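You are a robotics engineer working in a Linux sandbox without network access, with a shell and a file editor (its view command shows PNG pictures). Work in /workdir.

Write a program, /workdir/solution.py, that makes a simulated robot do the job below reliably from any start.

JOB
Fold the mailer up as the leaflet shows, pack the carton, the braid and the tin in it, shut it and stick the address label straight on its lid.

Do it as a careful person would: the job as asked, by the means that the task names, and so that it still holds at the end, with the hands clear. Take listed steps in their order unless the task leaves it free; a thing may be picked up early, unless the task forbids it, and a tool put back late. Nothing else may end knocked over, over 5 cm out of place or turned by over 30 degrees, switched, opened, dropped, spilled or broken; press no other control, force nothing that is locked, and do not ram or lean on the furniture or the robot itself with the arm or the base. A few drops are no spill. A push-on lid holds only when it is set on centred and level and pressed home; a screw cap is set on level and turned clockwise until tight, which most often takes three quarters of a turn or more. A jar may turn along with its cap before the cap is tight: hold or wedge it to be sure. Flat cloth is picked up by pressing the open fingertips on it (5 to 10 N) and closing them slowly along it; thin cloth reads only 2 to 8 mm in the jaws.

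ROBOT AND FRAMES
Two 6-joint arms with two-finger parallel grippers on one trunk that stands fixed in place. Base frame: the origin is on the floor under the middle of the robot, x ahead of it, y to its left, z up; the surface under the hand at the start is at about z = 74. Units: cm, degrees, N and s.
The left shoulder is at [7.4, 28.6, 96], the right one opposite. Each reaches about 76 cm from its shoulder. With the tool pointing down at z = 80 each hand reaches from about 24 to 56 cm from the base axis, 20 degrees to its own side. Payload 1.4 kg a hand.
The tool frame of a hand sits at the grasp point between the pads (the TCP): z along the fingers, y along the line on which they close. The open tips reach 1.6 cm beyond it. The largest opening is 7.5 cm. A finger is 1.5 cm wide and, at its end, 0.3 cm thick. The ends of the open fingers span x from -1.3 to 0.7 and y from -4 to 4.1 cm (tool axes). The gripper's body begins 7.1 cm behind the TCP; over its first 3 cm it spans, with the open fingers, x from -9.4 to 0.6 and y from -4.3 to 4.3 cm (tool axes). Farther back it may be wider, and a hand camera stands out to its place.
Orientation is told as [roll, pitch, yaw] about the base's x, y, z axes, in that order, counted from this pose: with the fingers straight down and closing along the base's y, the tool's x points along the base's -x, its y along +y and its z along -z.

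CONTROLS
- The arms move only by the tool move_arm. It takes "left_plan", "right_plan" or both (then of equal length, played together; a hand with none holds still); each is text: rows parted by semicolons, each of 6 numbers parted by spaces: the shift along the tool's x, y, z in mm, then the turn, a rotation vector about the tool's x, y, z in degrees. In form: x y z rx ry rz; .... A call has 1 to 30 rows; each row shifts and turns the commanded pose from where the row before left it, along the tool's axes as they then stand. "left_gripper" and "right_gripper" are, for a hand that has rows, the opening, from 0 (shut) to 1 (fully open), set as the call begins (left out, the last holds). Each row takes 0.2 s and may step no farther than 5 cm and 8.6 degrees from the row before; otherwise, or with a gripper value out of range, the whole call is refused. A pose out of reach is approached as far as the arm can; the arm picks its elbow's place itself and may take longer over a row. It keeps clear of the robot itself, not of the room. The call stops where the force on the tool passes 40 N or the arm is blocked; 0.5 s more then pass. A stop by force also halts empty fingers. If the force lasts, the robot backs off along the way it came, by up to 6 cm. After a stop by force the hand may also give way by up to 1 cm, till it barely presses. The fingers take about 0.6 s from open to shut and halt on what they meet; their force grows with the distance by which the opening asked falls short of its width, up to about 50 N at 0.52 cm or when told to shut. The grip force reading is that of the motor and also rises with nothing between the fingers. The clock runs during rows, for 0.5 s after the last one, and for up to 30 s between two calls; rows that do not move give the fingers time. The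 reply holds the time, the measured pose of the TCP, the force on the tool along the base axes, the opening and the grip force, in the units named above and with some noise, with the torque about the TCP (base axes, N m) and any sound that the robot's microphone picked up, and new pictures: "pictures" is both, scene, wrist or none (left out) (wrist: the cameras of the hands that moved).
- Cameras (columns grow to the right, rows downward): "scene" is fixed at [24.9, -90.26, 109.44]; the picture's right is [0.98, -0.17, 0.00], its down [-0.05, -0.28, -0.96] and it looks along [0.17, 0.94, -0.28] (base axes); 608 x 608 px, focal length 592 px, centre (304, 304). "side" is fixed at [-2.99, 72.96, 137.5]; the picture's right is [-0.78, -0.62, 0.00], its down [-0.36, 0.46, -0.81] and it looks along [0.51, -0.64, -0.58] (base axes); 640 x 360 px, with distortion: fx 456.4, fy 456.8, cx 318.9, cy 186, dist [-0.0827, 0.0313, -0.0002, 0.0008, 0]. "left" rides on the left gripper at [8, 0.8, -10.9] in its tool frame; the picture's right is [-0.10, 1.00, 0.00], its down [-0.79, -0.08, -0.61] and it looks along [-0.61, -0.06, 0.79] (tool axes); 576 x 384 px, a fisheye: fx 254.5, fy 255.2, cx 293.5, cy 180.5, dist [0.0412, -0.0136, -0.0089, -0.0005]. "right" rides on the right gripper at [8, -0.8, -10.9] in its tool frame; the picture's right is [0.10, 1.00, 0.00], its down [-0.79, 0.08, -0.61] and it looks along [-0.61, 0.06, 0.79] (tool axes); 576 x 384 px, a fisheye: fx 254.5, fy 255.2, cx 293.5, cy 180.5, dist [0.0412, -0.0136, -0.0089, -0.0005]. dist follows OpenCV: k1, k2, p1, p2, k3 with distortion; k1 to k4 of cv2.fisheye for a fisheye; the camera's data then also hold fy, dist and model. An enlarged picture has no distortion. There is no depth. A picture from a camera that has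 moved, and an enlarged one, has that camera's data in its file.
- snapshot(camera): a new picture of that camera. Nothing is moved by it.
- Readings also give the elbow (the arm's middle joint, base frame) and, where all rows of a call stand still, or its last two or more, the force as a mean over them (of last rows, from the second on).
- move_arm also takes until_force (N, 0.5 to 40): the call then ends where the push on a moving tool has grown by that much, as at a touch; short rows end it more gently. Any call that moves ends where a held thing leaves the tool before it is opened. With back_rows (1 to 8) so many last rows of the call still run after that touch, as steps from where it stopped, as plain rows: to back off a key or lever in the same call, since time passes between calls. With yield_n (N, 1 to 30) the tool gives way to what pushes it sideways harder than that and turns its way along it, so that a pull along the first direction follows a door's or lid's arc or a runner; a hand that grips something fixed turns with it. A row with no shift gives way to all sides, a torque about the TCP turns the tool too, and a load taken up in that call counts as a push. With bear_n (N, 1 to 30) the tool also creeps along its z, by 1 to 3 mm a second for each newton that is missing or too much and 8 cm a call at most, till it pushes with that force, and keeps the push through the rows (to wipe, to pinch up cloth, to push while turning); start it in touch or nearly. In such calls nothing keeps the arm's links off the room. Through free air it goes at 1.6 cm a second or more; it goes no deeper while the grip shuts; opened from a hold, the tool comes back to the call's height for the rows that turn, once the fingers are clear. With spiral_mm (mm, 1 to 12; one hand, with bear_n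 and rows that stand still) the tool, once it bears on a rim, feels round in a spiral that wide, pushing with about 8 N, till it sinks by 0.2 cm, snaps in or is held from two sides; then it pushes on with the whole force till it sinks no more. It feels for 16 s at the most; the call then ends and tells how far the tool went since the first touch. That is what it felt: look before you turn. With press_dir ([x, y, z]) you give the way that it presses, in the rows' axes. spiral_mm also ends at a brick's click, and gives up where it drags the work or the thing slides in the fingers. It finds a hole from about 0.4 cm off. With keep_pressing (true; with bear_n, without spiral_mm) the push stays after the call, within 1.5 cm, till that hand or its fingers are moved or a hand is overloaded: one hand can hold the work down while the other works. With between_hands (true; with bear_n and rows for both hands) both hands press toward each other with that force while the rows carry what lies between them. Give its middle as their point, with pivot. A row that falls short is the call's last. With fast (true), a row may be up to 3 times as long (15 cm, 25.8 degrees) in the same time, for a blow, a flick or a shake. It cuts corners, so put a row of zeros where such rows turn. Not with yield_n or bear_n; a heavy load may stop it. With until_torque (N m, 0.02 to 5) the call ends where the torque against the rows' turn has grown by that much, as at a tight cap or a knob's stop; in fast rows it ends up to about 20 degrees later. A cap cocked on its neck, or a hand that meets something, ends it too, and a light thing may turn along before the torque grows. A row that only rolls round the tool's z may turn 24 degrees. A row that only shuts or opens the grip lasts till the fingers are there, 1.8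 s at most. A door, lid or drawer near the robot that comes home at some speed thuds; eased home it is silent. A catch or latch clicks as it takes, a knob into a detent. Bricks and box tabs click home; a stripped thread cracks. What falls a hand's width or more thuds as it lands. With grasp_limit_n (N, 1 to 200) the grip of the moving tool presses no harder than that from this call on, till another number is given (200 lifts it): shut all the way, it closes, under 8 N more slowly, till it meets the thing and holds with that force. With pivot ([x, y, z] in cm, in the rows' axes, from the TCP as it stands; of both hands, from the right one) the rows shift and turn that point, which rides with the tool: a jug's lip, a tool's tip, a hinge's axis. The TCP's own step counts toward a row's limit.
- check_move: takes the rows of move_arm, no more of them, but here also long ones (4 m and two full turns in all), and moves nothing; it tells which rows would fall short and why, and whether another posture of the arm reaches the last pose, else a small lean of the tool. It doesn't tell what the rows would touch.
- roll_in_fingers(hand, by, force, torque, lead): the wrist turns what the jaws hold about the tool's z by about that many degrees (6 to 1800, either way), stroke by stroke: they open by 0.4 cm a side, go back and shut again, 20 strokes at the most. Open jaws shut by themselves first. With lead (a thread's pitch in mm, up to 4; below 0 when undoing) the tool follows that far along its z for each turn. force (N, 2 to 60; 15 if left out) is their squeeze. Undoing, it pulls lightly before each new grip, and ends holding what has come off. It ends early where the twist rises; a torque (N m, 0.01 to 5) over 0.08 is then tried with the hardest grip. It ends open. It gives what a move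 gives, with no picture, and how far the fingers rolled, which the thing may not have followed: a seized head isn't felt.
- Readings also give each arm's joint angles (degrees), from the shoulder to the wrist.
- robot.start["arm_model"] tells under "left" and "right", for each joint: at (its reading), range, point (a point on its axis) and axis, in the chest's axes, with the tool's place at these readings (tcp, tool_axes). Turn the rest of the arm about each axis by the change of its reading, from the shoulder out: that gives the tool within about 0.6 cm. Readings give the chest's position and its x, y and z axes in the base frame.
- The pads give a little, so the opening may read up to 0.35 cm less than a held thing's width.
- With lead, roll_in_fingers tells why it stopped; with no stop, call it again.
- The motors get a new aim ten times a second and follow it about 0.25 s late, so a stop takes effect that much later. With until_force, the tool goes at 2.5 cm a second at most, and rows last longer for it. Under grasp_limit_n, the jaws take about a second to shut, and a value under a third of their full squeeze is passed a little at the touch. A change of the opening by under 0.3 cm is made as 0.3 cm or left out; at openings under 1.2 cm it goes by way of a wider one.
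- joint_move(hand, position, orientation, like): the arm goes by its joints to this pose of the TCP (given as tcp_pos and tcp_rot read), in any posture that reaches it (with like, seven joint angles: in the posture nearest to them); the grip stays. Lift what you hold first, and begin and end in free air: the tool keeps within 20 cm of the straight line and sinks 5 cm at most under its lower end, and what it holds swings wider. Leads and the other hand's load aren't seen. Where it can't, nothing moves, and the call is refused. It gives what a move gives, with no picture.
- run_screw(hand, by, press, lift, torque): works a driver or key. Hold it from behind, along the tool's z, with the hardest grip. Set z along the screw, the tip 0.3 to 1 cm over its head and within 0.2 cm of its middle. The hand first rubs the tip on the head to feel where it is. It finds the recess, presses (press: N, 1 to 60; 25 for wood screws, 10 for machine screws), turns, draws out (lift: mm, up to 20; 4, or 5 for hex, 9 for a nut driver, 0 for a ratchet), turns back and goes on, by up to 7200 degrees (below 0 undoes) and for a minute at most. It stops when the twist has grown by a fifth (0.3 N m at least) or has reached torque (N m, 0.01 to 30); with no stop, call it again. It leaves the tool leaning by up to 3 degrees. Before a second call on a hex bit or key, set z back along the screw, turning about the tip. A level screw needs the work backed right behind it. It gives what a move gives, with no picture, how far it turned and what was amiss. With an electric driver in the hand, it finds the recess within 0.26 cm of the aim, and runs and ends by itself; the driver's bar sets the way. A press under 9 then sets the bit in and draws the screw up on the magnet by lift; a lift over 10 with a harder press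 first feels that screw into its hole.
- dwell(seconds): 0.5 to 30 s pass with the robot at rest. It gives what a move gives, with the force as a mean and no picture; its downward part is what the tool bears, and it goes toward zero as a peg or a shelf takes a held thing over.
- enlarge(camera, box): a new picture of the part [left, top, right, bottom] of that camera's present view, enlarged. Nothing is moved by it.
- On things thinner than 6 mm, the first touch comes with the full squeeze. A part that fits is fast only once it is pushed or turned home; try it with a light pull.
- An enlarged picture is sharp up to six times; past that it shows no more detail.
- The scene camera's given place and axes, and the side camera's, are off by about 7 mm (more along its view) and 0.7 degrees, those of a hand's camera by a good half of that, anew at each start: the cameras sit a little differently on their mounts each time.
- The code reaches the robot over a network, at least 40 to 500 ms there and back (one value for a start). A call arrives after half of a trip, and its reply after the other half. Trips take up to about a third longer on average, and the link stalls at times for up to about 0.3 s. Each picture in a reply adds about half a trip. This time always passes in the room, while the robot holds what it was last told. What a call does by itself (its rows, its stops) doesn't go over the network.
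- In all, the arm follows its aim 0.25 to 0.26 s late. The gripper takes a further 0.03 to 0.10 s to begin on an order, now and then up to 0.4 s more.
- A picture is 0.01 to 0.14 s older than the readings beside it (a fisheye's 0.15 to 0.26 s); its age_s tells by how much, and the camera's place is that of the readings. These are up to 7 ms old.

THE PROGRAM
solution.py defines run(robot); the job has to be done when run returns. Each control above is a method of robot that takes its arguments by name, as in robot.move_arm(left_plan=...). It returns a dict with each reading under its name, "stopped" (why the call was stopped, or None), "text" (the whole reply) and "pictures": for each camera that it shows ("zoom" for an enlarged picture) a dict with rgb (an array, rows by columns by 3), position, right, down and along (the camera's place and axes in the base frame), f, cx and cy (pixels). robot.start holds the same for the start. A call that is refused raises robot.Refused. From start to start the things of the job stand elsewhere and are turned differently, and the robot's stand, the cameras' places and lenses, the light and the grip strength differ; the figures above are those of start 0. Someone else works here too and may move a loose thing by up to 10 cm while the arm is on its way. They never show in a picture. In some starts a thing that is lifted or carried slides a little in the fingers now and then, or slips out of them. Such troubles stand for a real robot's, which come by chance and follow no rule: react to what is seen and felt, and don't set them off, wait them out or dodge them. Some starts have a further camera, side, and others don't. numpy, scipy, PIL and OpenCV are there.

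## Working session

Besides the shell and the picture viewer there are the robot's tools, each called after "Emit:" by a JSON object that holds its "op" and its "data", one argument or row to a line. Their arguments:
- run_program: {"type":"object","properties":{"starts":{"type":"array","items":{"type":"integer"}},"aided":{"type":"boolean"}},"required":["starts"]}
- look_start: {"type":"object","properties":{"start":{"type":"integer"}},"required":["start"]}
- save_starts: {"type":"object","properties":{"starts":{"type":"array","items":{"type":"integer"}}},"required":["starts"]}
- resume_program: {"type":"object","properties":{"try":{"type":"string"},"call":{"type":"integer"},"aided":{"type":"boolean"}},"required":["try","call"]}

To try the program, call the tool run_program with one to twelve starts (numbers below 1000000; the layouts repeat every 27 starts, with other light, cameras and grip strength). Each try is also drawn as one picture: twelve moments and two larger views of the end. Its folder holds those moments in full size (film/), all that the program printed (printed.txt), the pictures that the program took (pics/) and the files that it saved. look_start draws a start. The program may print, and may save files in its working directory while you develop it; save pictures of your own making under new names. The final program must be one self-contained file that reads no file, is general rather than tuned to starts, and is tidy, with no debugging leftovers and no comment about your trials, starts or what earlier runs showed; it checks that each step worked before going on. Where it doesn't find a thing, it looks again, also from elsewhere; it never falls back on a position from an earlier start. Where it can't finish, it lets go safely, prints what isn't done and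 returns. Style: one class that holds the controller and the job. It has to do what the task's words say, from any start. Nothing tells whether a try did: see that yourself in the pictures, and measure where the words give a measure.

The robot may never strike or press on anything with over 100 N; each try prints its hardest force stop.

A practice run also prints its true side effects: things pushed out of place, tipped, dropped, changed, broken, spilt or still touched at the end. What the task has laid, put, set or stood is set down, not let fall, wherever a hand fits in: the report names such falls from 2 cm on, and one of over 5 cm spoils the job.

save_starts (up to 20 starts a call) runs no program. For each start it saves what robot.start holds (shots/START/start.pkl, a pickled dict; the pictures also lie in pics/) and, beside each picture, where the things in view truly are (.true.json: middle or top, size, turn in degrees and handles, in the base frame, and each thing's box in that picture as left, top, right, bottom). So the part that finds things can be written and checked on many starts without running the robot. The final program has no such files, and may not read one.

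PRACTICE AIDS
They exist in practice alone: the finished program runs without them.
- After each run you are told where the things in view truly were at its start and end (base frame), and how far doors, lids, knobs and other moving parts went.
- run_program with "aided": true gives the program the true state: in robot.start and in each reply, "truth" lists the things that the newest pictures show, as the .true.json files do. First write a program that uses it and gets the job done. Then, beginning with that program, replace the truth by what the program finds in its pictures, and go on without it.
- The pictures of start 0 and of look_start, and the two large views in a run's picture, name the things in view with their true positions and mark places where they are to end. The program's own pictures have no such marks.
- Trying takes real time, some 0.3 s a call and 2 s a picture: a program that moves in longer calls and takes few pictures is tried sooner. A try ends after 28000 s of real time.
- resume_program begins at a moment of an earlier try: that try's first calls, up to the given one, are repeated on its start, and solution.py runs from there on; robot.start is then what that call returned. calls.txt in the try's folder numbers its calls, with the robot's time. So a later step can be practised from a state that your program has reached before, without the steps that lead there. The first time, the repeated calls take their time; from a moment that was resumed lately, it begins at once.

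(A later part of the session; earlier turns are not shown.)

```bash
cd /workdir; cat src/0_head.py
```

```text
"""Folds a roll-end mailer, packs three things in it, shuts it and labels it.

Units are cm, degrees and N. Most poses are given in the mailer's frame: u to the right along
its length, v toward the lid, z up from the table.
"""
import re

import cv2
import numpy as np
from scipy import ndimage
from scipy.optimize import least_squares
from scipy.spatial.transform import Rotation

HANDS = ('left', 'right')
SIDE = {'left': -1, 'right': 1}
OTHER = {'left': 'right', 'right': 'left'}
U, V, Z = np.eye(3)
TABLE = 74.0
CARD = 0.3

# The arms: the joints that move, their stiffness (N m/rad), and what is expected of their
# errors (six joint offsets, the camera mount's shift and turn, the sag of four joints).
JOINTS = [0, 1, 3, 4, 5, 6]
STIFFNESS = np.array([200, 250, 200, 18, 14, 12.])
USUAL_ERRORS = np.r_[np.zeros(12), .05, .18, .38, .45]
ERROR_SPREAD = np.r_[[1.3] * 6, [.35] * 6, .02, .04, .1, .1]
OPENING = 7.5
TIP = 1.6
# Balls (tool x, y, z and radius) that stand for the hand behind its fingers, and the robot's own beam.
HAND_BALLS = np.array([(8.5, 0, -12, 2.4), (-4.4, 0, -12, 3), (-4.4, 0, -17, 3.2)]
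                      + [(x, y, -7.5, 1.6) for x in (-8.4, -.3) for y in (-3.2, 3.2)])
BEAM = np.array([0, 0, 85.75]), np.array([15.5, 60, 3.75])
# Edges of an open finger as its camera sees them: two ends, the way out, points along it.
FINGER_EDGES = [((-1.01, 3.75, 1), (-3.2, 3.75, -2.2), (0, -1, 0), 10),
                ((.7, 4, 1.2), (.7, 4.375, -.9), (0, 1, 0), 7),
                ((.7, 4.648, -1.8), (.7, 5.77, -4.5), (0, 1, 0), 7),
                ((.7, 3.85, 1.33), (.7, 3.95, 1.33), (0, 0, 1), 3)]

# The mailer's creases and its height when folded.
WALL, EAR, OUTER, LID, WING, TUCK = 5.15, 9.0, 9.33, 12.41, 8.19, 22.33
HEIGHT = 7.46

# The label's size, how far from its end it is pinched, and the height at which the feeder holds it out.
LABEL = np.array([6, 8.5])
LABEL_GRIP = 1.3
LABEL_AT = 2.6
FEEDER = 7.5

# The goods: the coloured part's width, its length on top and the length that shows at its foot;
# mixes of red, green and blue that are high on it, and how high at least.
GOODS = {'carton': (np.array([4.8, 7.5, 7.5]), [(-1, 2, -1)], .085),
         'braid': (np.array([4.8, 6.2, 4.2]), [(1, 0, -1), (0, 2, -2)], .1),
         'tin': (np.array([5.1, 5.1, 5.1]), [(1, -2, 1)], .12)}
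LENGTH = {'carton': 7.5, 'braid': 8.5, 'tin': 5.1}
THICK = 1.6
TRAY = .4


def cutting_pattern():
    """Each panel's parent, a point on its crease, the crease's axis and its outline when flat."""
    def whole(half):
        return half + [(-u, v) for u, v in half[::-1]]

    ear = [(9, 5.45), (13.4, 5.45), (13.65, 5.7), (13.65, 10.7), (11, 12.15), (9, 12.2)]
    panels = {
        'base': (None, (0, 0), U, whole([(9.33, -5.15), (9.33, 5.15)])),
        'front': ('base', (0, -WALL), -U, whole([(9, -5.15), (9, -12.4), (1.1, -12.4), (.95, -11.85),
                                                 (.4, -11.42)])),
        'back': ('base', (0, WALL), U, whole([(9, 5.15), (9, 12.41)])),
        'lid': ('back', (0, LID), U, whole([(8.19, 12.41), (8.19, 22.33)])),
        'tuck': ('lid', (0, TUCK), U, whole([(7.7, 22.33), (7.7, 27), (7.45, 28), (6.7, 28.75), (5.7, 29)]))}
    for hand, g in SIDE.items():
        for name, parent, crease, outline in (
                ('front ear', 'front', EAR, [(u, -v) for u, v in ear]),
                ('back ear', 'back', EAR, ear),
                ('outer', 'base', OUTER, [(9.33, -5.3), (16.64, -5.3), (16.64, 5.3), (9.33, 5.3)]),
                ('top', f'{hand} outer', 16.64, [(16.64, -4.9), (17.3, -4.9), (17.3, 4.9), (16.64, 4.9)]),
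                ('inner', f'{hand} top', 17.3, [(17.3, -4.9), (24.3, -4.65), (24.3, -.9), (24.6, -.8),
                                                (24.6, .8), (24.3, .9), (24.3, 4.65), (17.3, 4.9)]),
                ('wing', 'lid', WING, [(8.19, 12.6), (9.6, 12.85), (11, 13.5), (12.7, 14.9), (14.45, 16.8),
                                       (14.45, 19.5), (8.19, 21.5)])):
            panels[f'{hand} {name}'] = (parent, (g * crease, 0), -g * V, [(g * u, v) for u, v in outline])
    return panels


PANELS = cutting_pattern()


# ---------------------------------------------------------------- geometry

def unit(a):
    a = np.asarray(a, float)
    return a / np.linalg.norm(a, axis=-1, keepdims=True)


def spin(vector):
    """The rotation matrix of a rotation vector in degrees."""
    return cv2.Rodrigues(np.radians(np.asarray(vector, float)))[0]


def spin_of(matrix):
    return Rotation.from_matrix(matrix).as_rotvec(degrees=True)


def cos(angle):
    return np.cos(np.radians(angle))


def sin(angle):
    return np.sin(np.radians(angle))


def frame_of(place):
    """Origin and axes of a frame that lies on the table at (x, y, yaw)."""
    return np.array([place[0], place[1], TABLE]), spin(Z * place[2])


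def pose(point, axes, part=(0, 0, TIP), push=(0, 0, 0)):
    """The TCP's place, axes and wrench that put a part of the tool at a point, pushing there."""
    arm = axes @ np.asarray(part, float)
    return np.asarray(point, float) - arm, axes, np.r_[push, np.cross(arm, push)]


def across(hand, tilt=0, pitch=0):
    """Tool axes with the jaws closing along u, the wrist leaning to its own side and to the robot."""
    return spin(V * SIDE[hand] * tilt) @ spin(U * pitch) @ np.array([[0, -1, 0], [-1, 0, 0], [0, 0, -1.]])


def along(hand, tilt=0, pitch=0):
    """The same with the jaws closing along v and the camera on the hand's own side."""
    g = SIDE[hand]
    return spin(U * pitch) @ spin(V * g * tilt) @ np.diag([g, -g, -1.])


def edgewise(turn, tilt, side):
    """Tool axes with one jaw over the other, pointing along v but turned aside and tilted down."""
    return spin(-U * tilt) @ spin(Z * turn) @ np.array([side * U, -side * Z, V]).T


def tip_for(pitch):
    """The corner of the shut fingertips that is lowest when the hand is pitched back."""
    return np.array([.7 * np.clip(pitch / 5, 0, 1), 0, TIP])


def arc(crease, out, upright, gap, corner=0):
    """Gives poses in which the outer finger's pad works on a flap, at an angle and a radius from its crease.

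    The flap lies along `out`; `upright` are the tool's axes with the jaws closing that way.
    """
    crease, out = np.asarray(crease, float), np.asarray(out, float)

    def at(angle, radius, tilt, inward=0, onward=0, down=0, up=0, gap=gap):
        ray, ahead = out * cos(angle) + Z * sin(angle), Z * cos(angle) - out * sin(angle)
        return pose(crease + radius * ray + up * Z, spin(np.cross(Z, out) * tilt) @ upright,
                    (corner, np.sign(upright[:, 1] @ out) * gap / 2, TIP), onward * ahead - inward * ray - down * Z)
    return at


def lifted(target, shift):
    return target[0] + shift, target[1], np.zeros(6)


def panel_frames(angles):
    """Rotation and shift of every panel from where it lies flat, given the creases' angles."""
    frames = {None: (np.eye(3), Z * CARD / 2)}
    for name, (parent, crease, axis, _) in PANELS.items():
        fold, crease = spin(axis * angles.get(name, 0)), np.r_[crease, 0]
        turn, shift = frames[parent]
        frames[name] = turn @ fold, shift + turn @ (crease - fold @ crease)
    return frames


def rim(outline, step=.5):
    """Points round an outline, each with a second one ahead of it and a third outside it."""
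    corners = np.c_[outline, np.zeros(len(outline))]
    sense = np.sign(np.cross(corners, np.roll(corners, -1, 0))[:, 2].sum())
    points = []
    for a, b in zip(corners, np.roll(corners, -1, 0)):
        count, ahead = max(1, int(np.linalg.norm(b - a) / step)), unit(b - a) * .05
        for p in a + np.outer((np.arange(count) + .5) / count, b - a):
            points.append((p, p + ahead, p + sense * np.cross(ahead, Z)))
    return np.array(points)


RIMS = {name: rim(panel[3]) for name, panel in PANELS.items()}
BLANK = np.concatenate(list(RIMS.values()))[::4, 0, :2] @ [1, 1j]


def mailer_rims(place, angles):
    origin, axes = frame_of(place)
    frames = panel_frames(angles)
    return {name: (points @ frames[name][0].T + frames[name][1]) @ axes.T + origin
            for name, points in RIMS.items()}


# ---------------------------------------------------------------- pictures

def project(view, points):
    x, y, z = np.moveaxis((points - view['position']) @ view['axes'].T, -1, 0)
    if view.get('model') == 'fisheye':
        radius = np.hypot(x, y) + 1e-9
        angle = np.arctan2(radius, z)
        scale = angle * np.polyval(np.r_[view['dist'][::-1], 1], np.minimum(angle, 1.4) ** 2) / radius
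    else:
        scale = 1 / np.maximum(z, 1e-3)
    return np.stack([x * scale * view['f'] + view['cx'], y * scale * view.get('fy', view['f']) + view['cy']], -1)


def sample(image, pixels, outside=np.nan):
    flat = np.clip(pixels, -9, 9999).astype(np.float32).reshape(pixels.shape[0], -1, 2)
    values = cv2.remap(image, flat[..., 0], flat[..., 1], cv2.INTER_LINEAR, borderValue=[outside] * 3)
    return values.reshape(pixels.shape[:-1] + image.shape[2:])


def make_view(picture):
    """A picture with its camera's axes as a matrix, its brightness and its likeness to brown card."""
    rgb = cv2.GaussianBlur(picture['rgb'].astype(np.float32), (0, 0), .7)
    return dict(picture, rgb=rgb, position=np.array(picture['position'], float),
                axes=np.array([picture[k] for k in ('right', 'down', 'along')], float),
                light=rgb.mean(-1), brown=(rgb[..., 0] - rgb[..., 2]) / (rgb.sum(-1) + 60))


def nudged(view, change):
    """The view with its camera shifted and turned."""
    return dict(view, position=view['position'] + change[:3], axes=view['axes'] @ spin(change[3:6]).T)


def cover(view, rims):
    """The pixels that the panels cover."""
    mask = np.zeros(view['light'].shape, np.uint8)
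    for points in rims.values():
        outline = np.round(np.clip(project(view, points[:, 0]), -2000, 2000) * 8).astype(np.int32)
        cv2.fillPoly(mask, [outline], 1, cv2.LINE_8, 3)
    return mask.astype(np.float32)


def edge_pixels(view, points):
    """Where rim points fall in a picture, and the way out of the rim there."""
    pixel, ahead, out = np.moveaxis(project(view, points), 1, 0)
    normal = unit(ahead - pixel + 1e-9)[:, ::-1] * [1, -1]
    return pixel, normal * np.sign(((out - pixel) * normal).sum(1))[:, None]


def against_table(view, rims):
    """Tells for all rim points whether they show against the background rather than against card."""
    pixel, normal = edge_pixels(view, np.concatenate(list(rims.values())))
    beyond = pixel[:, None] + np.array([2.5, 4, 6])[:, None] * normal[:, None]
    return sample(cover(view, rims), beyond, 1).max(1) < .3


def find_edges(view, field, points, reach, least):
    """Looks across each rim point for the steepest drop of a field, where nothing dark hides it."""
    pixel, normal = edge_pixels(view, points)
    steps = np.arange(-reach - 4, reach + 4.01, .5)
    line = pixel[:, None] + steps[:, None] * normal[:, None]
    values, light = sample(field, line), sample(view['light'], line)
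    drop = np.nan_to_num(ndimage.correlate1d(values, np.r_[np.ones(4), 0, -np.ones(4)] / 4, axis=1))
    drop[:, 8:-8] *= light[:, 16:] > .5 * light[:, :-16]
    best = 8 + np.argmax((drop * (1 - .3 * (steps / (reach + 1)) ** 2))[:, 8:-8], 1)
    a, b, c = (drop[np.arange(len(best)), best + k] for k in (-1, 0, 1))
    distance = steps[best] + .5 * np.clip(.5 * (a - c) / (a - 2 * b + c - 1e-9), -1, 1)
    return pixel + distance[:, None] * normal, normal, b > least


def fit_edges(model, fields, spread, reaches, least, wanted=None):
    """Fits the numbers x so that the rims of model(x), a list of (view, rim points), lie on edges.

    Returns x, how well it is known (its information matrix) and which rim points met an edge.
    """
    spread = np.asarray(spread, float)
    x = np.zeros(len(spread))
    for reach in reaches:
        found = [find_edges(view, field, points, reach, least) for (view, points), field in zip(model(x), fields)]
        pixel, normal, seen = (np.concatenate(part) for part in zip(*found))
        if wanted:
            seen &= wanted(x)

        def misfit(x):
            now = np.concatenate([project(view, points[:, 0]) for view, points in model(x)])
            return ((now - pixel) * normal).sum(1)[seen]

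        scatter = max(.5, reach / 5)
        slope = np.array([(misfit(x + e) - misfit(x)) * 1e3 for e in np.eye(len(x)) / 1e3]).T
        for _ in range(4):
            off = misfit(x)
            weighted = slope.T / (scatter ** 2 + off ** 2)
            known = weighted @ slope + np.diag(spread ** -2)
            x = x - np.linalg.solve(known, weighted @ off + x / spread ** 2)
    seen[seen] = np.abs(misfit(x)) < 1.3
    return x, known, seen


def camera_from_blank(view, place, reaches=(30, 30, 20, 12, 8, 4, 3)):
    """Corrects a view's camera so that it shows the flat blank at the given place."""
    rims = mailer_rims(place, {})
    points = np.concatenate(list(rims.values())) + Z * CARD / 2
    change, known, seen = fit_edges(lambda x: [(nudged(view, x), points)], [view['brown']], [1] * 3 + [3.5] * 3,
                                    reaches, .05, lambda x: against_table(nudged(view, x), rims))
    view = nudged(view, change)
    return view, known, seen.sum(), seen.sum() / max(1, (against_table(view, rims) & clear(view, points)).sum())


def clear(view, points):
    """Which rim points lie in the picture, away from the dark hands and other dark things."""
    light = sample(cv2.erode(view['light'], np.ones((7, 7))), project(view, points[:, :1]), 0)[:, 0]
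    return light > .4 * np.percentile(view['light'], 85)


def top_view(view, field, origin, shape, step, height=0):
    """A field as seen from straight above; rows go along the base's x, columns along its y."""
    x, y = np.indices(shape) * step
    return sample(field, project(view, np.stack([x + origin[0], y + origin[1], 0 * x + TABLE + height], -1)))


def blank_seen_at(view):
    """The place (x, y, yaw) at which the flat blank best matches one picture."""
    origin, shape = (-10, -70), (110, 141)
    brown, light = (top_view(view, view[k], origin, shape, 1) for k in ('brown', 'light'))
    bright = light > .4 * np.percentile(view['light'], 85)
    middle = brown[25:75, 35:105][bright[25:75, 35:105]]
    grey, card = np.percentile(middle, [15, 90])
    evidence = np.where(bright, np.clip((brown - grey) / (card - grey) * 2 - 1, -1, 1), 0).astype(np.float32)
    best = -np.inf, None
    for yaw in range(-180, 180, 3):
        shadow = np.zeros((69, 69), np.uint8)
        for panel in PANELS.values():
            outline = np.array(panel[3]) @ spin(Z * yaw)[:2, :2].T + 34
            cv2.fillPoly(shadow, [np.round(outline[:, ::-1] * 8).astype(np.int32)], 1, cv2.LINE_8, 3)
        template = 2 * shadow.astype(np.float32) - cv2.dilate(shadow, np.ones((7, 7)))
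        _, score, _, (column, row) = cv2.minMaxLoc(cv2.matchTemplate(evidence, template, cv2.TM_CCORR))
        if score > best[0]:
            best = score, np.array([origin[0] + row + 34, origin[1] + column + 34, yaw], float)
    return best[1]


def mount_from_fingers(view):
    """How far a hand camera sits from its given place, from the outline of the open fingers."""
    points = []
    for a, b, out, count in FINGER_EDGES:
        for p in np.linspace(a, b, count):
            finger = np.array([p, p + .05 * unit(np.subtract(b, a)), p + .05 * np.array(out)])
            points += [finger, finger * [1, -1, 1]]
    tcp, axes = view['tool']
    view = dict(view, position=axes.T @ (view['position'] - tcp), axes=view['axes'] @ axes)
    change, known, seen = fit_edges(lambda x: [(nudged(view, x), np.array(points))], [-view['light']], [.35] * 6,
                                    (14, 10, 5, 3, 2.5), 12)
    return change, known, seen.mean()


def own_hand(view):
    """The pixels in which a hand camera sees its own gripper."""
    tcp, axes = view['tool']
    mask = np.zeros(view['light'].shape, np.uint8)
    finger = np.array([(.7, 0, TIP), (-.6, 0, TIP), (.7, .6, 0), (-9.4, 0, -5.2), (-9.4, 1.5, -6.3), (.7, 2.3, -5.3),
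                       (.7, 0, -6.3)]) + V * view['gap'] / 2
    palm = np.array([(x, y, z) for x in (.7, -9.4) for y in (-6, 0, 6) for z in (-6.3, -12)])
    for part in (finger, finger * [1, -1, 1], palm):
        cv2.fillConvexPoly(mask, cv2.convexHull(project(view, tcp + part @ axes.T).astype(np.int32)), 1)
    return cv2.dilate(mask, np.ones((13, 13))) > 0


def card_evidence(view):
    """Per pixel +1 for card, -1 for table, and 0 where a hand or something dark is seen."""
    grey, card = view['browns']
    evidence = np.clip((view['brown'] - grey) / (card - grey) * 2 - 1, -1, 1)
    return evidence * ((view['light'] > .3 * np.percentile(view['light'], 85)) & ~own_hand(view))


def likeliest(views, place, angles, name, candidates):
    """The angle of one crease that best explains where the pictures show card."""
    evidence = [card_evidence(view) for view in views]
    scores = [sum((cover(view, rims) * seen).sum() for view, seen in zip(views, evidence))
              for rims in (mailer_rims(place, {**angles, name: angle}) for angle in candidates)]
    return candidates[int(np.argmax(scores))]


def agreement(views, evidence, place, angles):
    """How well the mailer's outline parts card from table in the pictures: 1 is a perfect match."""
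    rims, band, sums = mailer_rims(place, angles), np.ones((21, 21)), np.zeros((2, 2))
    for view, seen in zip(views, evidence):
        mask = cover(view, rims)
        for total, zone in zip(sums, (mask - cv2.erode(mask, band), cv2.dilate(mask, band) - mask)):
            total += (zone * seen).sum(), (zone * np.abs(seen)).sum()
    return (sums[:, 0] / (sums[:, 1] + 50)) @ [.5, -.5]


def likeliest_place(views, evidence, place, angles):
    """The place within a hand's breadth of this one at which the mailer best covers the card that is seen."""
    def score(place):
        rims = mailer_rims(place, angles)
        return sum((cover(view, rims) * seen).sum() for view, seen in zip(views, evidence))

    rough = max((place + (3 * i - 12, 3 * j - 12, 0) for i, j in np.ndindex(9, 9)), key=score)
    return rough + climb(lambda x: score(rough + x), [1.5, 1.5, 6])


def table_colour(view, place):
    """The colour of the table round the flat blank."""
    blank = cover(view, mailer_rims(place, {}))
    ring = cv2.dilate(blank, np.ones((25, 25))) > cv2.dilate(blank, np.ones((7, 7)))
    return np.median(view['rgb'][ring & (view['light'] > .4 * np.percentile(view['light'], 85))], 0)


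def slate_things(views, place):
    """The outlines, on the table, of the slate-blue things: the tray and the label feeder."""
    origin, shape, step = np.array([17, -70]), (120, 280), .5
    blue = dark = plain = 0
    for view in views:
        rgb = np.where(own_hand(view)[..., None], np.nan, cv2.blur(view['rgb'], (3, 3)))
        colour = top_view(view, rgb, origin, shape, step, .5) / table_colour(view, place)
        light = colour.mean(-1)
        bluish = (colour[..., 2] > 1.1 * colour[..., 0]) & (light > .15) & (light < .9)
        blue, dark, plain = blue + bluish, dark + (light < .3), plain + (~bluish & (light > .45))
    mask = cv2.morphologyEx((blue > plain).astype(np.uint8), cv2.MORPH_OPEN, np.ones((3, 3)))
    mask = cv2.morphologyEx(cv2.dilate(mask, np.ones((17, 17))) & (blue + dark > plain), cv2.MORPH_OPEN, np.ones((3, 3)))
    mask = cv2.morphologyEx(mask, cv2.MORPH_CLOSE, np.ones((5, 5)))
    outlines = cv2.findContours(mask, cv2.RETR_EXTERNAL, cv2.CHAIN_APPROX_SIMPLE)[0]
    hulls = [cv2.convexHull(outline)[:, 0, ::-1] * step + origin for outline in outlines]
    return [hull for hull in hulls if 40 < cv2.contourArea(hull.astype(np.float32)) < 700]


def rectangle(size):
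    return np.array([(-1, -1), (1, -1), (1, 1), (-1, 1)]) * size[:2] / 2


def best_place(evidence, origin, step, size, yaws, border=.8):
    """The place (x, y, yaw) at which a rectangle best covers a top view's evidence, and its share of a perfect match."""
    half, best = int((np.hypot(*size[:2]) / 2 + border) / step) + 2, (-np.inf, None)
    for yaw in yaws:
        inner, outer = (cv2.fillPoly(np.zeros((2 * half + 1,) * 2, np.uint8),
                                     [np.int32(8 * (rectangle(size + more) @ spin(Z * yaw)[:2, :2].T / step + half)[:, ::-1])],
                                     1, cv2.LINE_8, 3).astype(np.float32) for more in (0, 2 * border))
        template = inner / inner.sum() - (outer - inner) / (outer - inner).sum()
        _, score, _, (column, row) = cv2.minMaxLoc(cv2.matchTemplate(np.float32(evidence), template, cv2.TM_CCORR))
        if score > best[0]:
            best = score, np.array([origin[0] + (row + half) * step, origin[1] + (column + half) * step, yaw])
    return best[1], best[0]


def fit_white(view, points_at, spread, reaches):
    """Fits the numbers x so that points_at(x) run round something white; also gives the share of them that fits."""
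    field, view = np.nan_to_num(whiteness(view)), dict(view, light=np.float32(~own_hand(view)))

    def wanted(x):
        return sample(view['light'], project(view, points_at(x)[:, :1]), 0)[:, 0] > .5

    x, _, seen = fit_edges(lambda x: [(view, points_at(x))], [field], spread, reaches, .12, wanted)
    return x, seen.sum() / max(wanted(x).sum(), len(seen) * .6)


def whiteness(view):
    return np.log(np.where(own_hand(view), np.nan, view['rgb'][..., 2] + 10)).astype(np.float32)


def find_label(view, near, height, reach=16):
    """The place of the white label, lying level at this height, and how surely it is seen."""
    def points_at(x):
        origin, axes = frame_of(place + x)
        return origin + height * Z + rim(rectangle(LABEL), .3) @ axes.T

    corner, step = np.asarray(near[:2]) - reach, .2
    top = top_view(view, whiteness(view), corner, (10 * reach, 10 * reach), step, height)
    place, contrast = best_place(np.nan_to_num(top - np.nanmedian(top)), corner, step, LABEL, range(-150, -29, 3))
    change, share = fit_white(view, points_at, [1, 1, 8], (8, 5, 3))
    return place + change, share * (contrast > .2)


def find_held_label(view, tip, axes):
    """How far the label that hangs from a fingertip has slid out and turned, and how surely it is seen."""
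    def points_at(x):
        return tip + (points @ spin(Z * x[2]).T + x[[0, 1, 3]]) @ (axes @ spin(U * x[4])).T

    points = rim(rectangle(LABEL) + (0, LABEL[1] / 2 - LABEL_GRIP), .3)
    points = points[points[:, 0, 1] > 1]
    x, share = fit_white(view, points_at, [.6, .6, 6, .3, 4], (12, 8, 5, 3))
    return x[1:3], share


def climb(score, steps):
    """The numbers near zero with the best score, found in ever smaller steps."""
    x, best = np.zeros(len(steps)), score(np.zeros(len(steps)))
    for share in (1, 1, .5, .5, .25, .25, .12):
        for step in np.r_[np.diag(steps), -np.diag(steps)] * share:
            while step.any() and (value := score(x + step)) > best:
                x, best = x + step, value
    return x


def good_evidence(view, name, card=None):
    """Per pixel +1 for the colour of one of the goods, -1 for any other, and 0 on the camera's own hand.

    `card` marks pixels that mostly show card, if that is what the thing lies on.
    """
    _, mixes, level = GOODS[name]
    value = (view['rgb'] @ np.float32(mixes).T).min(-1) / (view['rgb'].sum(-1) + 30)
    if card is not None:
        value -= .75 * max(0, np.median(value[card]))
    return cv2.morphologyEx(np.clip(2 * value / level - 2, -1, 1), cv2.MORPH_CLOSE, np.ones((7, 7))) * ~own_hand(view)


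def good_cover(view, name, place, floor, sides=True, more=0):
    """The pixels that one of the goods covers, with its sides or with its top alone."""
    size, turns, (origin, axes) = GOODS[name][0] + more, np.arange(0, 360, 20), frame_of(place)
    top = rim(np.c_[cos(turns), sin(turns)] * size[:2] / 2 if name == 'tin' else rectangle(size), .7)[:, 0]
    points = np.r_[top + THICK * Z, top * [1, size[2] / size[1], 1]] if sides else top + THICK * Z
    hull = cv2.convexHull(np.int32(np.clip(project(view, origin + floor * Z + points @ axes.T), -2000, 2000) * 8))
    return cv2.fillConvexPoly(np.zeros(view['light'].shape, np.uint8), hull, 1, cv2.LINE_8, 3) > 0


def find_good(view, evidence, name, floor=TRAY):
    """The place of one of the goods that lies at this height, and the share of it that shows its colour."""
    def score(place):
        glare = evidence[good_cover(view, name, place, floor, False)].clip(-1, 0).sum()
        return evidence[good_cover(view, name, place, floor)].sum() - .6 * glare

    origin, step, turn = np.array([14, -72]), .4, 0 if name == 'tin' else 5
    top = np.nan_to_num(top_view(view, evidence, origin, (160, 260), step, floor + THICK * .7), nan=-1)
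    rough = best_place(top, origin, step, GOODS[name][0], range(-180, 0, 10) if turn else [0])[0]
    place = max((first + climb(lambda x: score(first + x), [.4, .4, turn]) for first in (rough, rough + 18 * turn * Z)), key=score)
    inner, outer = (good_cover(view, name, place, floor, True, more) for more in (0, 1.5))
    return place, (evidence[inner].clip(0).sum() - evidence[outer & ~inner].clip(0).sum()) / max(inner.sum(), 50)
```

```bash
cd /workdir; cat src/1_core.py
```

```text
class Trouble(Exception):
    """A step did not work."""


class MailerJob:
    """Controls the two arms and does the job."""

    def __init__(self, robot):
        self.robot, self.reply = robot, robot.start
        chest = np.array(robot.start['chest position'])
        self.arms = {}
        for hand in HANDS:
            model = robot.start['arm_model'][hand]
            self.arms[hand] = {
                'at': np.array(model['at'])[JOINTS], 'range': np.array(model['range'])[JOINTS],
                'points': np.array(model['point'])[JOINTS] + chest, 'axes': unit(np.array(model['axis'])[JOINTS]),
                'tcp': np.array(model['tcp']) + chest,
                'tool': Rotation.from_matrix(np.array(model['tool_axes']).T).as_matrix()}
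        self.errors = {hand: USUAL_ERRORS.copy() for hand in HANDS}
        self.command = {hand: self.reading(hand) for hand in HANDS}
        self.aim = {hand: self.where(hand) for hand in HANDS}
        self.sightings, self.mounts, self.browns = [], [], {}
        self.place = np.array([0, 0, -90.])
        self.angles = {}
        self.clicks = 0
        self.pinned = self.holding = self.carrying = self.tray = self.feeder = None

    # ------------------------------------------------------------ arms

    def forward(self, hand, joints):
        """The tool's pose, and the joints' axes and places, at these joint angles."""
        arm, turn, shift, axes, points = self.arms[hand], np.eye(3), np.zeros(3), [], []
        for axis, point, angle in zip(arm['axes'], arm['points'], joints - arm['at']):
            axes.append(turn @ axis)
            points.append(turn @ point + shift)
            turn = turn @ spin(axis * angle)
            shift = points[-1] - turn @ point
        return turn @ arm['tcp'] + shift, turn @ arm['tool'], np.array(axes), np.array(points)

    def inverse(self, hand, tcp, tool, joints=None, margin=1):
        """Joint angles for a pose, and by how much they miss it."""
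        arm = self.arms[hand]
        joints = np.array([0, 20, 80, 80, 90, 0.]) if joints is None else joints
        for _ in range(60):
            now, now_tool, axes, points = self.forward(hand, joints)
            miss = np.r_[tcp - now, 20 * np.radians(spin_of(tool @ now_tool.T))]
            if np.linalg.norm(miss) < .005:
                break
            slope = np.r_[np.cross(axes, now - points).T, 20 * axes.T]
            step = np.degrees(np.linalg.solve(slope.T @ slope + .5 * np.eye(6), slope.T @ miss))
            step *= min(1, 20 / np.abs(step).max())
            joints = np.clip(joints + step, arm['range'][:, 0] + margin, arm['range'][:, 1] - margin)
        return joints, np.linalg.norm(miss)

    def weight_on(self, hand, joints):
        """The torques (N m) that the arm's own weight puts on its joints."""
        tcp, tool, axes, points = self.forward(hand, joints)
        masses = np.array([0, 1.2, 1, .4, .4, .7])
        centres = np.array([points[0], points[1:3].mean(0), points[2:4].mean(0), points[4], points[4],
                            tcp - 12 * tool[:, 2]])
        return np.array([axes[i] @ np.cross(masses[i:] @ (centres[i:] - points[i]), -.098 * Z) for i in range(6)])

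    @staticmethod
    def deflection(errors, torques):
        """How far the joints truly stand from their readings under these torques."""
        return errors[:6] + np.r_[0, errors[12:], 0] * torques

    def reading(self, hand):
        turn = Rotation.from_euler('xyz', self.reply[f'{hand}_tcp_rot'], degrees=True).as_matrix()
        return np.array(self.reply[f'{hand}_tcp_pos']), turn * [-1, 1, -1]

    def joints(self, hand):
        return self.inverse(hand, *self.reading(hand), np.array(self.reply[f'{hand}_joint angles'])[JOINTS], 0)[0]

    def where(self, hand):
        """The tool's true pose in the base frame."""
        joints = self.joints(hand)
        joints = joints + self.deflection(self.errors[hand], self.weight_on(hand, joints))
        return self.forward(hand, joints)[:2] + (np.zeros(6),)

    def to_base(self, target, place=None):
        origin, axes = frame_of(self.place if place is None else place)
        return origin + axes @ target[0], axes @ target[1], (target[2].reshape(2, 3) @ axes.T).ravel()

    def to_mailer(self, target):
        origin, axes = frame_of(self.place)
        return axes.T @ (target[0] - origin), axes.T @ target[1], (target[2].reshape(2, 3) @ axes).ravel()

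    def leeway(self, hand, targets, place=None):
        """The least room (cm) that the arm has in these poses, 3 degrees of a joint's range counting as 1 cm."""
        joints, least = None, np.inf
        for target in targets:
            tcp, tool, _ = self.to_base(target, place)
            joints, miss = self.inverse(hand, tcp, tool, joints, 0)
            if miss > .1:
                return -miss
            centres = np.r_[tcp + HAND_BALLS[:, :3] @ tool.T, self.forward(hand, joints)[3][3:5]]
            rooms = [np.linalg.norm(np.maximum(0, np.abs(centres - BEAM[0]) - BEAM[1]), axis=1), centres[:, 2] - TABLE]
            if self.feeder is not None:
                outside = [-cv2.pointPolygonTest(np.float32(self.feeder), tuple(centre[:2]), True) for centre in centres]
                rooms.append(np.hypot(np.maximum(0, outside), np.maximum(0, centres[:, 2] - TABLE - FEEDER)))
            least = min(least, (np.array(rooms) - np.r_[HAND_BALLS[:, 3], 3.5, 3.5]).min() + 1.5,
                        np.abs(self.arms[hand]['range'].T - joints).min() / 3)
        return least

    def reaches(self, hand, targets, place=None):
        """Whether the arm reaches these poses with its joints well inside their ranges."""
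        joints = None
        for target in targets:
            joints, miss = self.inverse(hand, *self.to_base(target, place)[:2], joints, 6)
            if miss > .1:
                return False
        return True

    def least_pitch(self, hand, targets_at, pitches, place=None):
        """The first of the pitches at which the arm reaches all of targets_at(pitch)."""
        for pitch in pitches:
            if self.reaches(hand, targets_at(pitch), place):
                return pitch
        raise Trouble(f'the {hand} hand cannot reach its work')

    def hover(self, hand, point, axes, place=None):
        """A pose in the air that leans toward the hand's shoulder as far as it must to be reached."""
        origin, frame = frame_of(self.place if place is None else place)
        lean = unit(np.cross(Z, (self.arms[hand]['points'][0] - origin) @ frame - point))
        tilt = self.least_pitch(hand, lambda tilt: [pose(point, spin(lean * tilt) @ axes)], [*range(0, 61, 5), -10, -20], place)
        return pose(point, spin(lean * tilt) @ axes)

    def aside(self, hand, u=14, v=-3, z=16, place=None):
        """A pose beside the box from which the hand's camera sees it."""
        return self.hover(hand, (SIDE[hand] * u, v, z), across(hand, 0, 12), place)

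    def command_for(self, hand, target, joints):
        """The pose to ask for so that the soft arm gets to the target and pushes as it says."""
        tcp, tool, wrench = target
        joints, miss = self.inverse(hand, tcp, tool, joints)
        if miss > .5:
            raise Trouble(f'a pose is out of the {hand} hand\'s reach')
        _, _, axes, points = self.forward(hand, joints)
        push = (np.cross(axes, tcp - points) @ wrench[:3] + axes @ wrench[3:]) / 100
        sag = self.deflection(self.errors[hand], self.weight_on(hand, joints) - push)
        return self.forward(hand, joints - sag + np.degrees(push / STIFFNESS))[:2], joints

    def drive(self, ways, grip=None, step=3.0, hold=0, **options):
        """Moves the hands through poses of the base frame, in rows no longer than step."""
        rows = {hand: [] for hand in ways}
        last = {hand: self.aim[hand] for hand in ways}
        for k in range(max(map(len, ways.values()))):
            goal = {hand: way[min(k, len(way) - 1)] for hand, way in ways.items()}
            change = {hand: (goal[hand][0] - a[0], spin_of(a[1].T @ goal[hand][1]), goal[hand][2] - a[2])
                      for hand, a in last.items()}
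            count = max(int(np.ceil(max(np.linalg.norm(shift) / step, np.linalg.norm(turn) / min(7.5, 4 * step),
                                        np.linalg.norm(push[:3]) / 3, .5) - 1e-6))
                        for shift, turn, push in change.values())
            for hand, (shift, turn, push) in change.items():
                a = last[hand]
                rows[hand] += [(a[0] + shift * t, a[1] @ spin(turn * t), a[2] + push * t)
                               for t in np.arange(1, count + 1) / count]
            last = goal
        for hand in ways:
            rows[hand] += rows[hand][-1:] * hold
        grips = {f'{hand}_gripper': gap / OPENING for hand, gap in (grip or {}).items()}
        while any(rows.values()):
            plans = {hand: self.plan(hand, way[:30]) for hand, way in rows.items()}
            self.listen(self.robot.move_arm(**{f'{hand}_plan': plan[0] for hand, plan in plans.items()}, **grips, **options))
            for hand, plan in plans.items():
                self.command[hand], self.aim[hand] = plan[1], rows[hand][:30][-1]
            stop, done = self.reply['stopped'] or 'out of reach' * ('short' in self.reply['text']), 30
            if stop:
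                count = max(map(len, rows.values()))
                rows = {hand: rows.get(hand, [self.aim[hand]] * count) for hand in HANDS}
                for hand in HANDS if self.reply['stopped'] else ways:
                    self.command[hand], self.aim[hand] = self.reading(hand), self.where(hand)
                if 'left the tool' not in stop:
                    raise Trouble(f'a move was cut short: {stop}')
                if self.carrying:
                    raise Trouble(f'the {self.carrying} slipped out of the fingers')
                done = min(int(re.search(r'\d+', stop)[0]), count - 3)
            rows = {hand: way[max(0, done):] for hand, way in rows.items()}

    def plan(self, hand, rows):
        """The text that takes one hand through these poses, and the pose that it is then asked to keep."""
        joints, steps, (asked, axes) = self.joints(hand), [], self.command[hand]
        for row in rows:
            (tcp, tool), joints = self.command_for(hand, row, joints)
            shift, turn = (tcp - asked) @ axes, spin_of(axes.T @ tool)
            share = 1 / max(1, np.linalg.norm(shift) / 4.9, np.linalg.norm(turn) / 8.5)
            steps.append(' '.join(f'{x * share:.3f}' for x in [*shift * 10, *turn]))
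            asked, axes = asked + axes @ shift * share, axes @ spin(turn * share)
        return ';'.join(steps), (asked, axes)

    def listen(self, reply):
        self.reply = reply
        self.clicks += str(reply.get('heard', '')).count('click')

    def move(self, ways, grip=None, place=None, **options):
        """Moves the hands through poses of the mailer's frame, or of the frame at another place."""
        self.drive({hand: [self.to_base(target, place) for target in way] for hand, way in ways.items()}, grip, **options)

    def swing(self, hand, target, place=None):
        """Poses of the base frame by which the joints turn evenly to a target, the tool not sinking on the way."""
        start, goal = self.aim[hand], self.to_base(target, place)
        first, last = self.inverse(hand, *start[:2], self.joints(hand))[0], self.inverse(hand, *goal[:2])[0]
        way = []
        for share in np.linspace(0, 1, 3 + int(np.abs(last - first).max() / 15))[1:-1]:
            tcp, tool = self.forward(hand, first + (last - first) * share)[:2]
            way.append((tcp + Z * max(0, min(start[0][2], goal[0][2]) - tcp[2]), tool, np.zeros(6)))
        return way + [goal]

    def go(self, hand, *way, grip=None, **options):
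        self.move({hand: way}, None if grip is None else {hand: grip}, **options)

    def pin(self, hand, u, v, tilt=25, pitches=(0, 8, 16, 24, 32), force=15, above=9):
        """Holds the card down on the table with one hand's shut fingertips."""
        def at(pitch, up=0, push=(0, 0, 0)):
            return pose((u, v, CARD + up), across(hand, tilt, pitch), tip_for(pitch), push)

        pitch = self.least_pitch(hand, lambda p: [at(p), at(p, 9)], pitches)
        self.go(hand, at(pitch, above), at(pitch, 1), grip=0)
        self.go(hand, at(pitch, -.1), at(pitch, -.1, -force * Z), step=.4)
        self.pinned = hand, np.array([u, v, CARD - .1]), across(hand, tilt, pitch), tip_for(pitch), -force * Z

    def unpin(self, up=9):
        hand, point, axes, part, _ = self.pinned
        self.go(hand, pose(point + .2 * Z, axes, part), pose(point + up * Z, axes, part))
        self.pinned = None

    def work(self, hand, *way, grip=None, **options):
        """Moves one hand while the pinning hand takes up its sideways push."""
        holder, point, axes, part, push = self.pinned
        bracing = [pose(point, axes, part, push - target[2][:3] * [.7, .7, 0]) for target in way]
        self.move({hand: way, holder: bracing}, None if grip is None else {hand: grip}, **options)

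    def settle(self, *hands):
        """In free air, draws the remembered command toward the reading, so that no offset builds up."""
        for hand in hands:
            (tcp, tool), (now, now_tool) = self.command[hand], self.reading(hand)
            self.command[hand] = tcp + .3 * (now - tcp), tool @ spin(.3 * spin_of(tool.T @ now_tool))

    # ------------------------------------------------------------ cameras

    def raw_view(self, hand):
        picture, joints = self.robot.snapshot(camera=hand)['pictures'][hand], self.joints(hand)
        return dict(make_view(picture), hand=hand, tool=self.reading(hand), joints=joints,
                    torques=self.weight_on(hand, joints), gap=self.reply[f'{hand}_finger_gap'])

    def corrected(self, view, errors=None):
        """The view with its camera where it truly was."""
        errors = self.errors[view['hand']] if errors is None else errors
        tcp, tool = self.forward(view['hand'], view['joints'] + self.deflection(errors, view['torques']))[:2]
        read, read_tool = view['tool']
        return dict(view, tool=(tcp, tool), position=tcp + tool @ ((view['position'] - read) @ read_tool + errors[6:9]),
                    axes=view['axes'] @ read_tool @ spin(errors[9:12]).T @ tool.T)

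    def view(self, hand):
        return dict(self.corrected(self.raw_view(hand)), browns=self.browns[hand])

    def locate(self, views, creases=(), reaches=(12, 8, 4, 3), fixed=False):
        """Fits the mailer's place and the named creases to its outline; gives the share of it that fits."""
        def state(x):
            return self.place + x[:3], {**self.angles, **{name: self.angles.get(name, 0) + change
                                                          for name, change in zip(creases, x[3:])}}

        def model(x):
            points = np.concatenate(list(mailer_rims(*state(x)).values()))
            return [(view, points + Z * CARD / 2) for view in views]

        def wanted(x):
            return np.concatenate([against_table(view, mailer_rims(*state(x))) for view in views])

        spread = ([.02, .02, .1] if fixed else [1, 1, 3]) + [10] * len(creases)
        x, _, seen = fit_edges(model, [view['brown'] for view in views], spread, reaches, .05, wanted)
        visible = wanted(x) & np.concatenate([clear(view, points) for view, points in model(x)])
        self.believe(*state(x))
        return (seen & visible).sum() / max(visible.sum(), 30)

    def believe(self, place, angles):
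        """Takes the mailer to be at this place, without moving the hand that holds it."""
        holding = self.holding and self.to_base(self.holding[1])
        self.place, self.angles = place, angles
        self.holding = self.holding and (self.holding[0], self.to_mailer(holding))

    def find_mailer(self, views, creases=()):
        """Fits the mailer to the pictures, searching more widely if it is not about where it was left."""
        evidence, before = [card_evidence(view) for view in views], (self.place, self.angles)
        for enough in (.75, .6):
            self.locate(views, creases, (20, 12, 8, 4, 3))
            self.log('== agree %.2f' % agreement(views, evidence, self.place, self.angles))
            if agreement(views, evidence, self.place, self.angles) > enough:
                return
            self.believe(likeliest_place(views, evidence, *before), before[1])
        raise Trouble('the mailer does not look as it should')

    def look(self, hands=HANDS, creases=()):
        """Takes pictures and finds the mailer in them."""
        views = [self.view(hand) for hand in hands]
        self.find_mailer(views, creases)
        return views

    def calibrate(self, sightings):
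        """Fits the arms' errors and the blank's places to groups of pictures of the flat blank."""
        def misfit(x):
            errors = dict(zip(HANDS, x[:32].reshape(2, 16)))
            parts = [(errors[hand] - USUAL_ERRORS) / ERROR_SPREAD for hand in HANDS]
            parts += [weight @ (errors[hand][6:12] - mount) for hand, mount, weight in self.mounts]
            for group, place in zip(sightings, x[32:].reshape(-1, 3)):
                origin, axes = frame_of(place)
                for raw, position, camera, weight in group['views']:
                    view = self.corrected(raw, errors[raw['hand']])
                    parts.append(weight @ np.r_[(view['position'] - origin) @ axes - position,
                                                spin_of((view['axes'] @ axes).T @ camera)])
            return np.concatenate(parts)

        first = np.concatenate([self.errors[hand] for hand in HANDS] + [group['place'] for group in sightings])
        fit = least_squares(misfit, first, max_nfev=6)
        newest = fit.fun[-6 * len(sightings[-1]['views']):]
        return fit.x, np.sqrt(np.mean(newest ** 2))

    def survey(self, stations):
        """Looks at the flat blank from several stations, which calibrates the arms and finds the blank."""
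        for _ in range(3):
            group, views = {'views': []}, []
            for station in stations:
                self.drive({hand: [station[hand]] for hand in HANDS}, {hand: OPENING for hand in HANDS}, step=4)
                self.settle(*HANDS)
                for hand in HANDS:
                    raw = self.raw_view(hand)
                    mount, known, share = mount_from_fingers(raw)
                    if share > .7:
                        spread = np.linalg.inv(known) + np.diag([.06] * 3 + [.1] * 3) ** 2
                        self.mounts.append((hand, mount, np.linalg.cholesky(np.linalg.inv(spread)).T))
                    view = self.corrected(raw)
                    place = blank_seen_at(view)
                    view, known, count, share = camera_from_blank(view, place)
                    if count < 80 or share < .75:
                        continue
                    origin, axes = frame_of(place)
                    both = np.kron(np.eye(2), axes)
                    spread = 2 * both.T @ np.linalg.inv(known) @ both + np.diag([.07] * 3 + [.12] * 3) ** 2
                    numbers = {key: raw[key] for key in ('hand', 'tool', 'joints', 'torques', 'position', 'axes')}
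                    group['views'].append((numbers, (view['position'] - origin) @ axes, view['axes'] @ axes,
                                           np.linalg.cholesky(np.linalg.inv(spread)).T))
                    group['place'] = place
                    views.append(raw)
                    inside = cv2.erode(cover(view, mailer_rims(place, {})), np.ones((7, 7))) > own_hand(raw)
                    red, green, blue = table_colour(view, place)
                    self.browns[hand] = (red - blue) / (red + green + blue + 60), np.median(view['brown'][inside])
            if {view['hand'] for view in views} != set(HANDS):
                continue
            x, misfit = self.calibrate(self.sightings + [group])
            if misfit < 2.5:
                self.errors, self.place = dict(zip(HANDS, x[:32].reshape(2, 16))), x[-3:]
                self.sightings.append(dict(group, place=self.place))
                self.aim = {hand: self.where(hand) for hand in HANDS}
                return [self.corrected(view) for view in views]
        raise Trouble('the flat mailer was not found')
```

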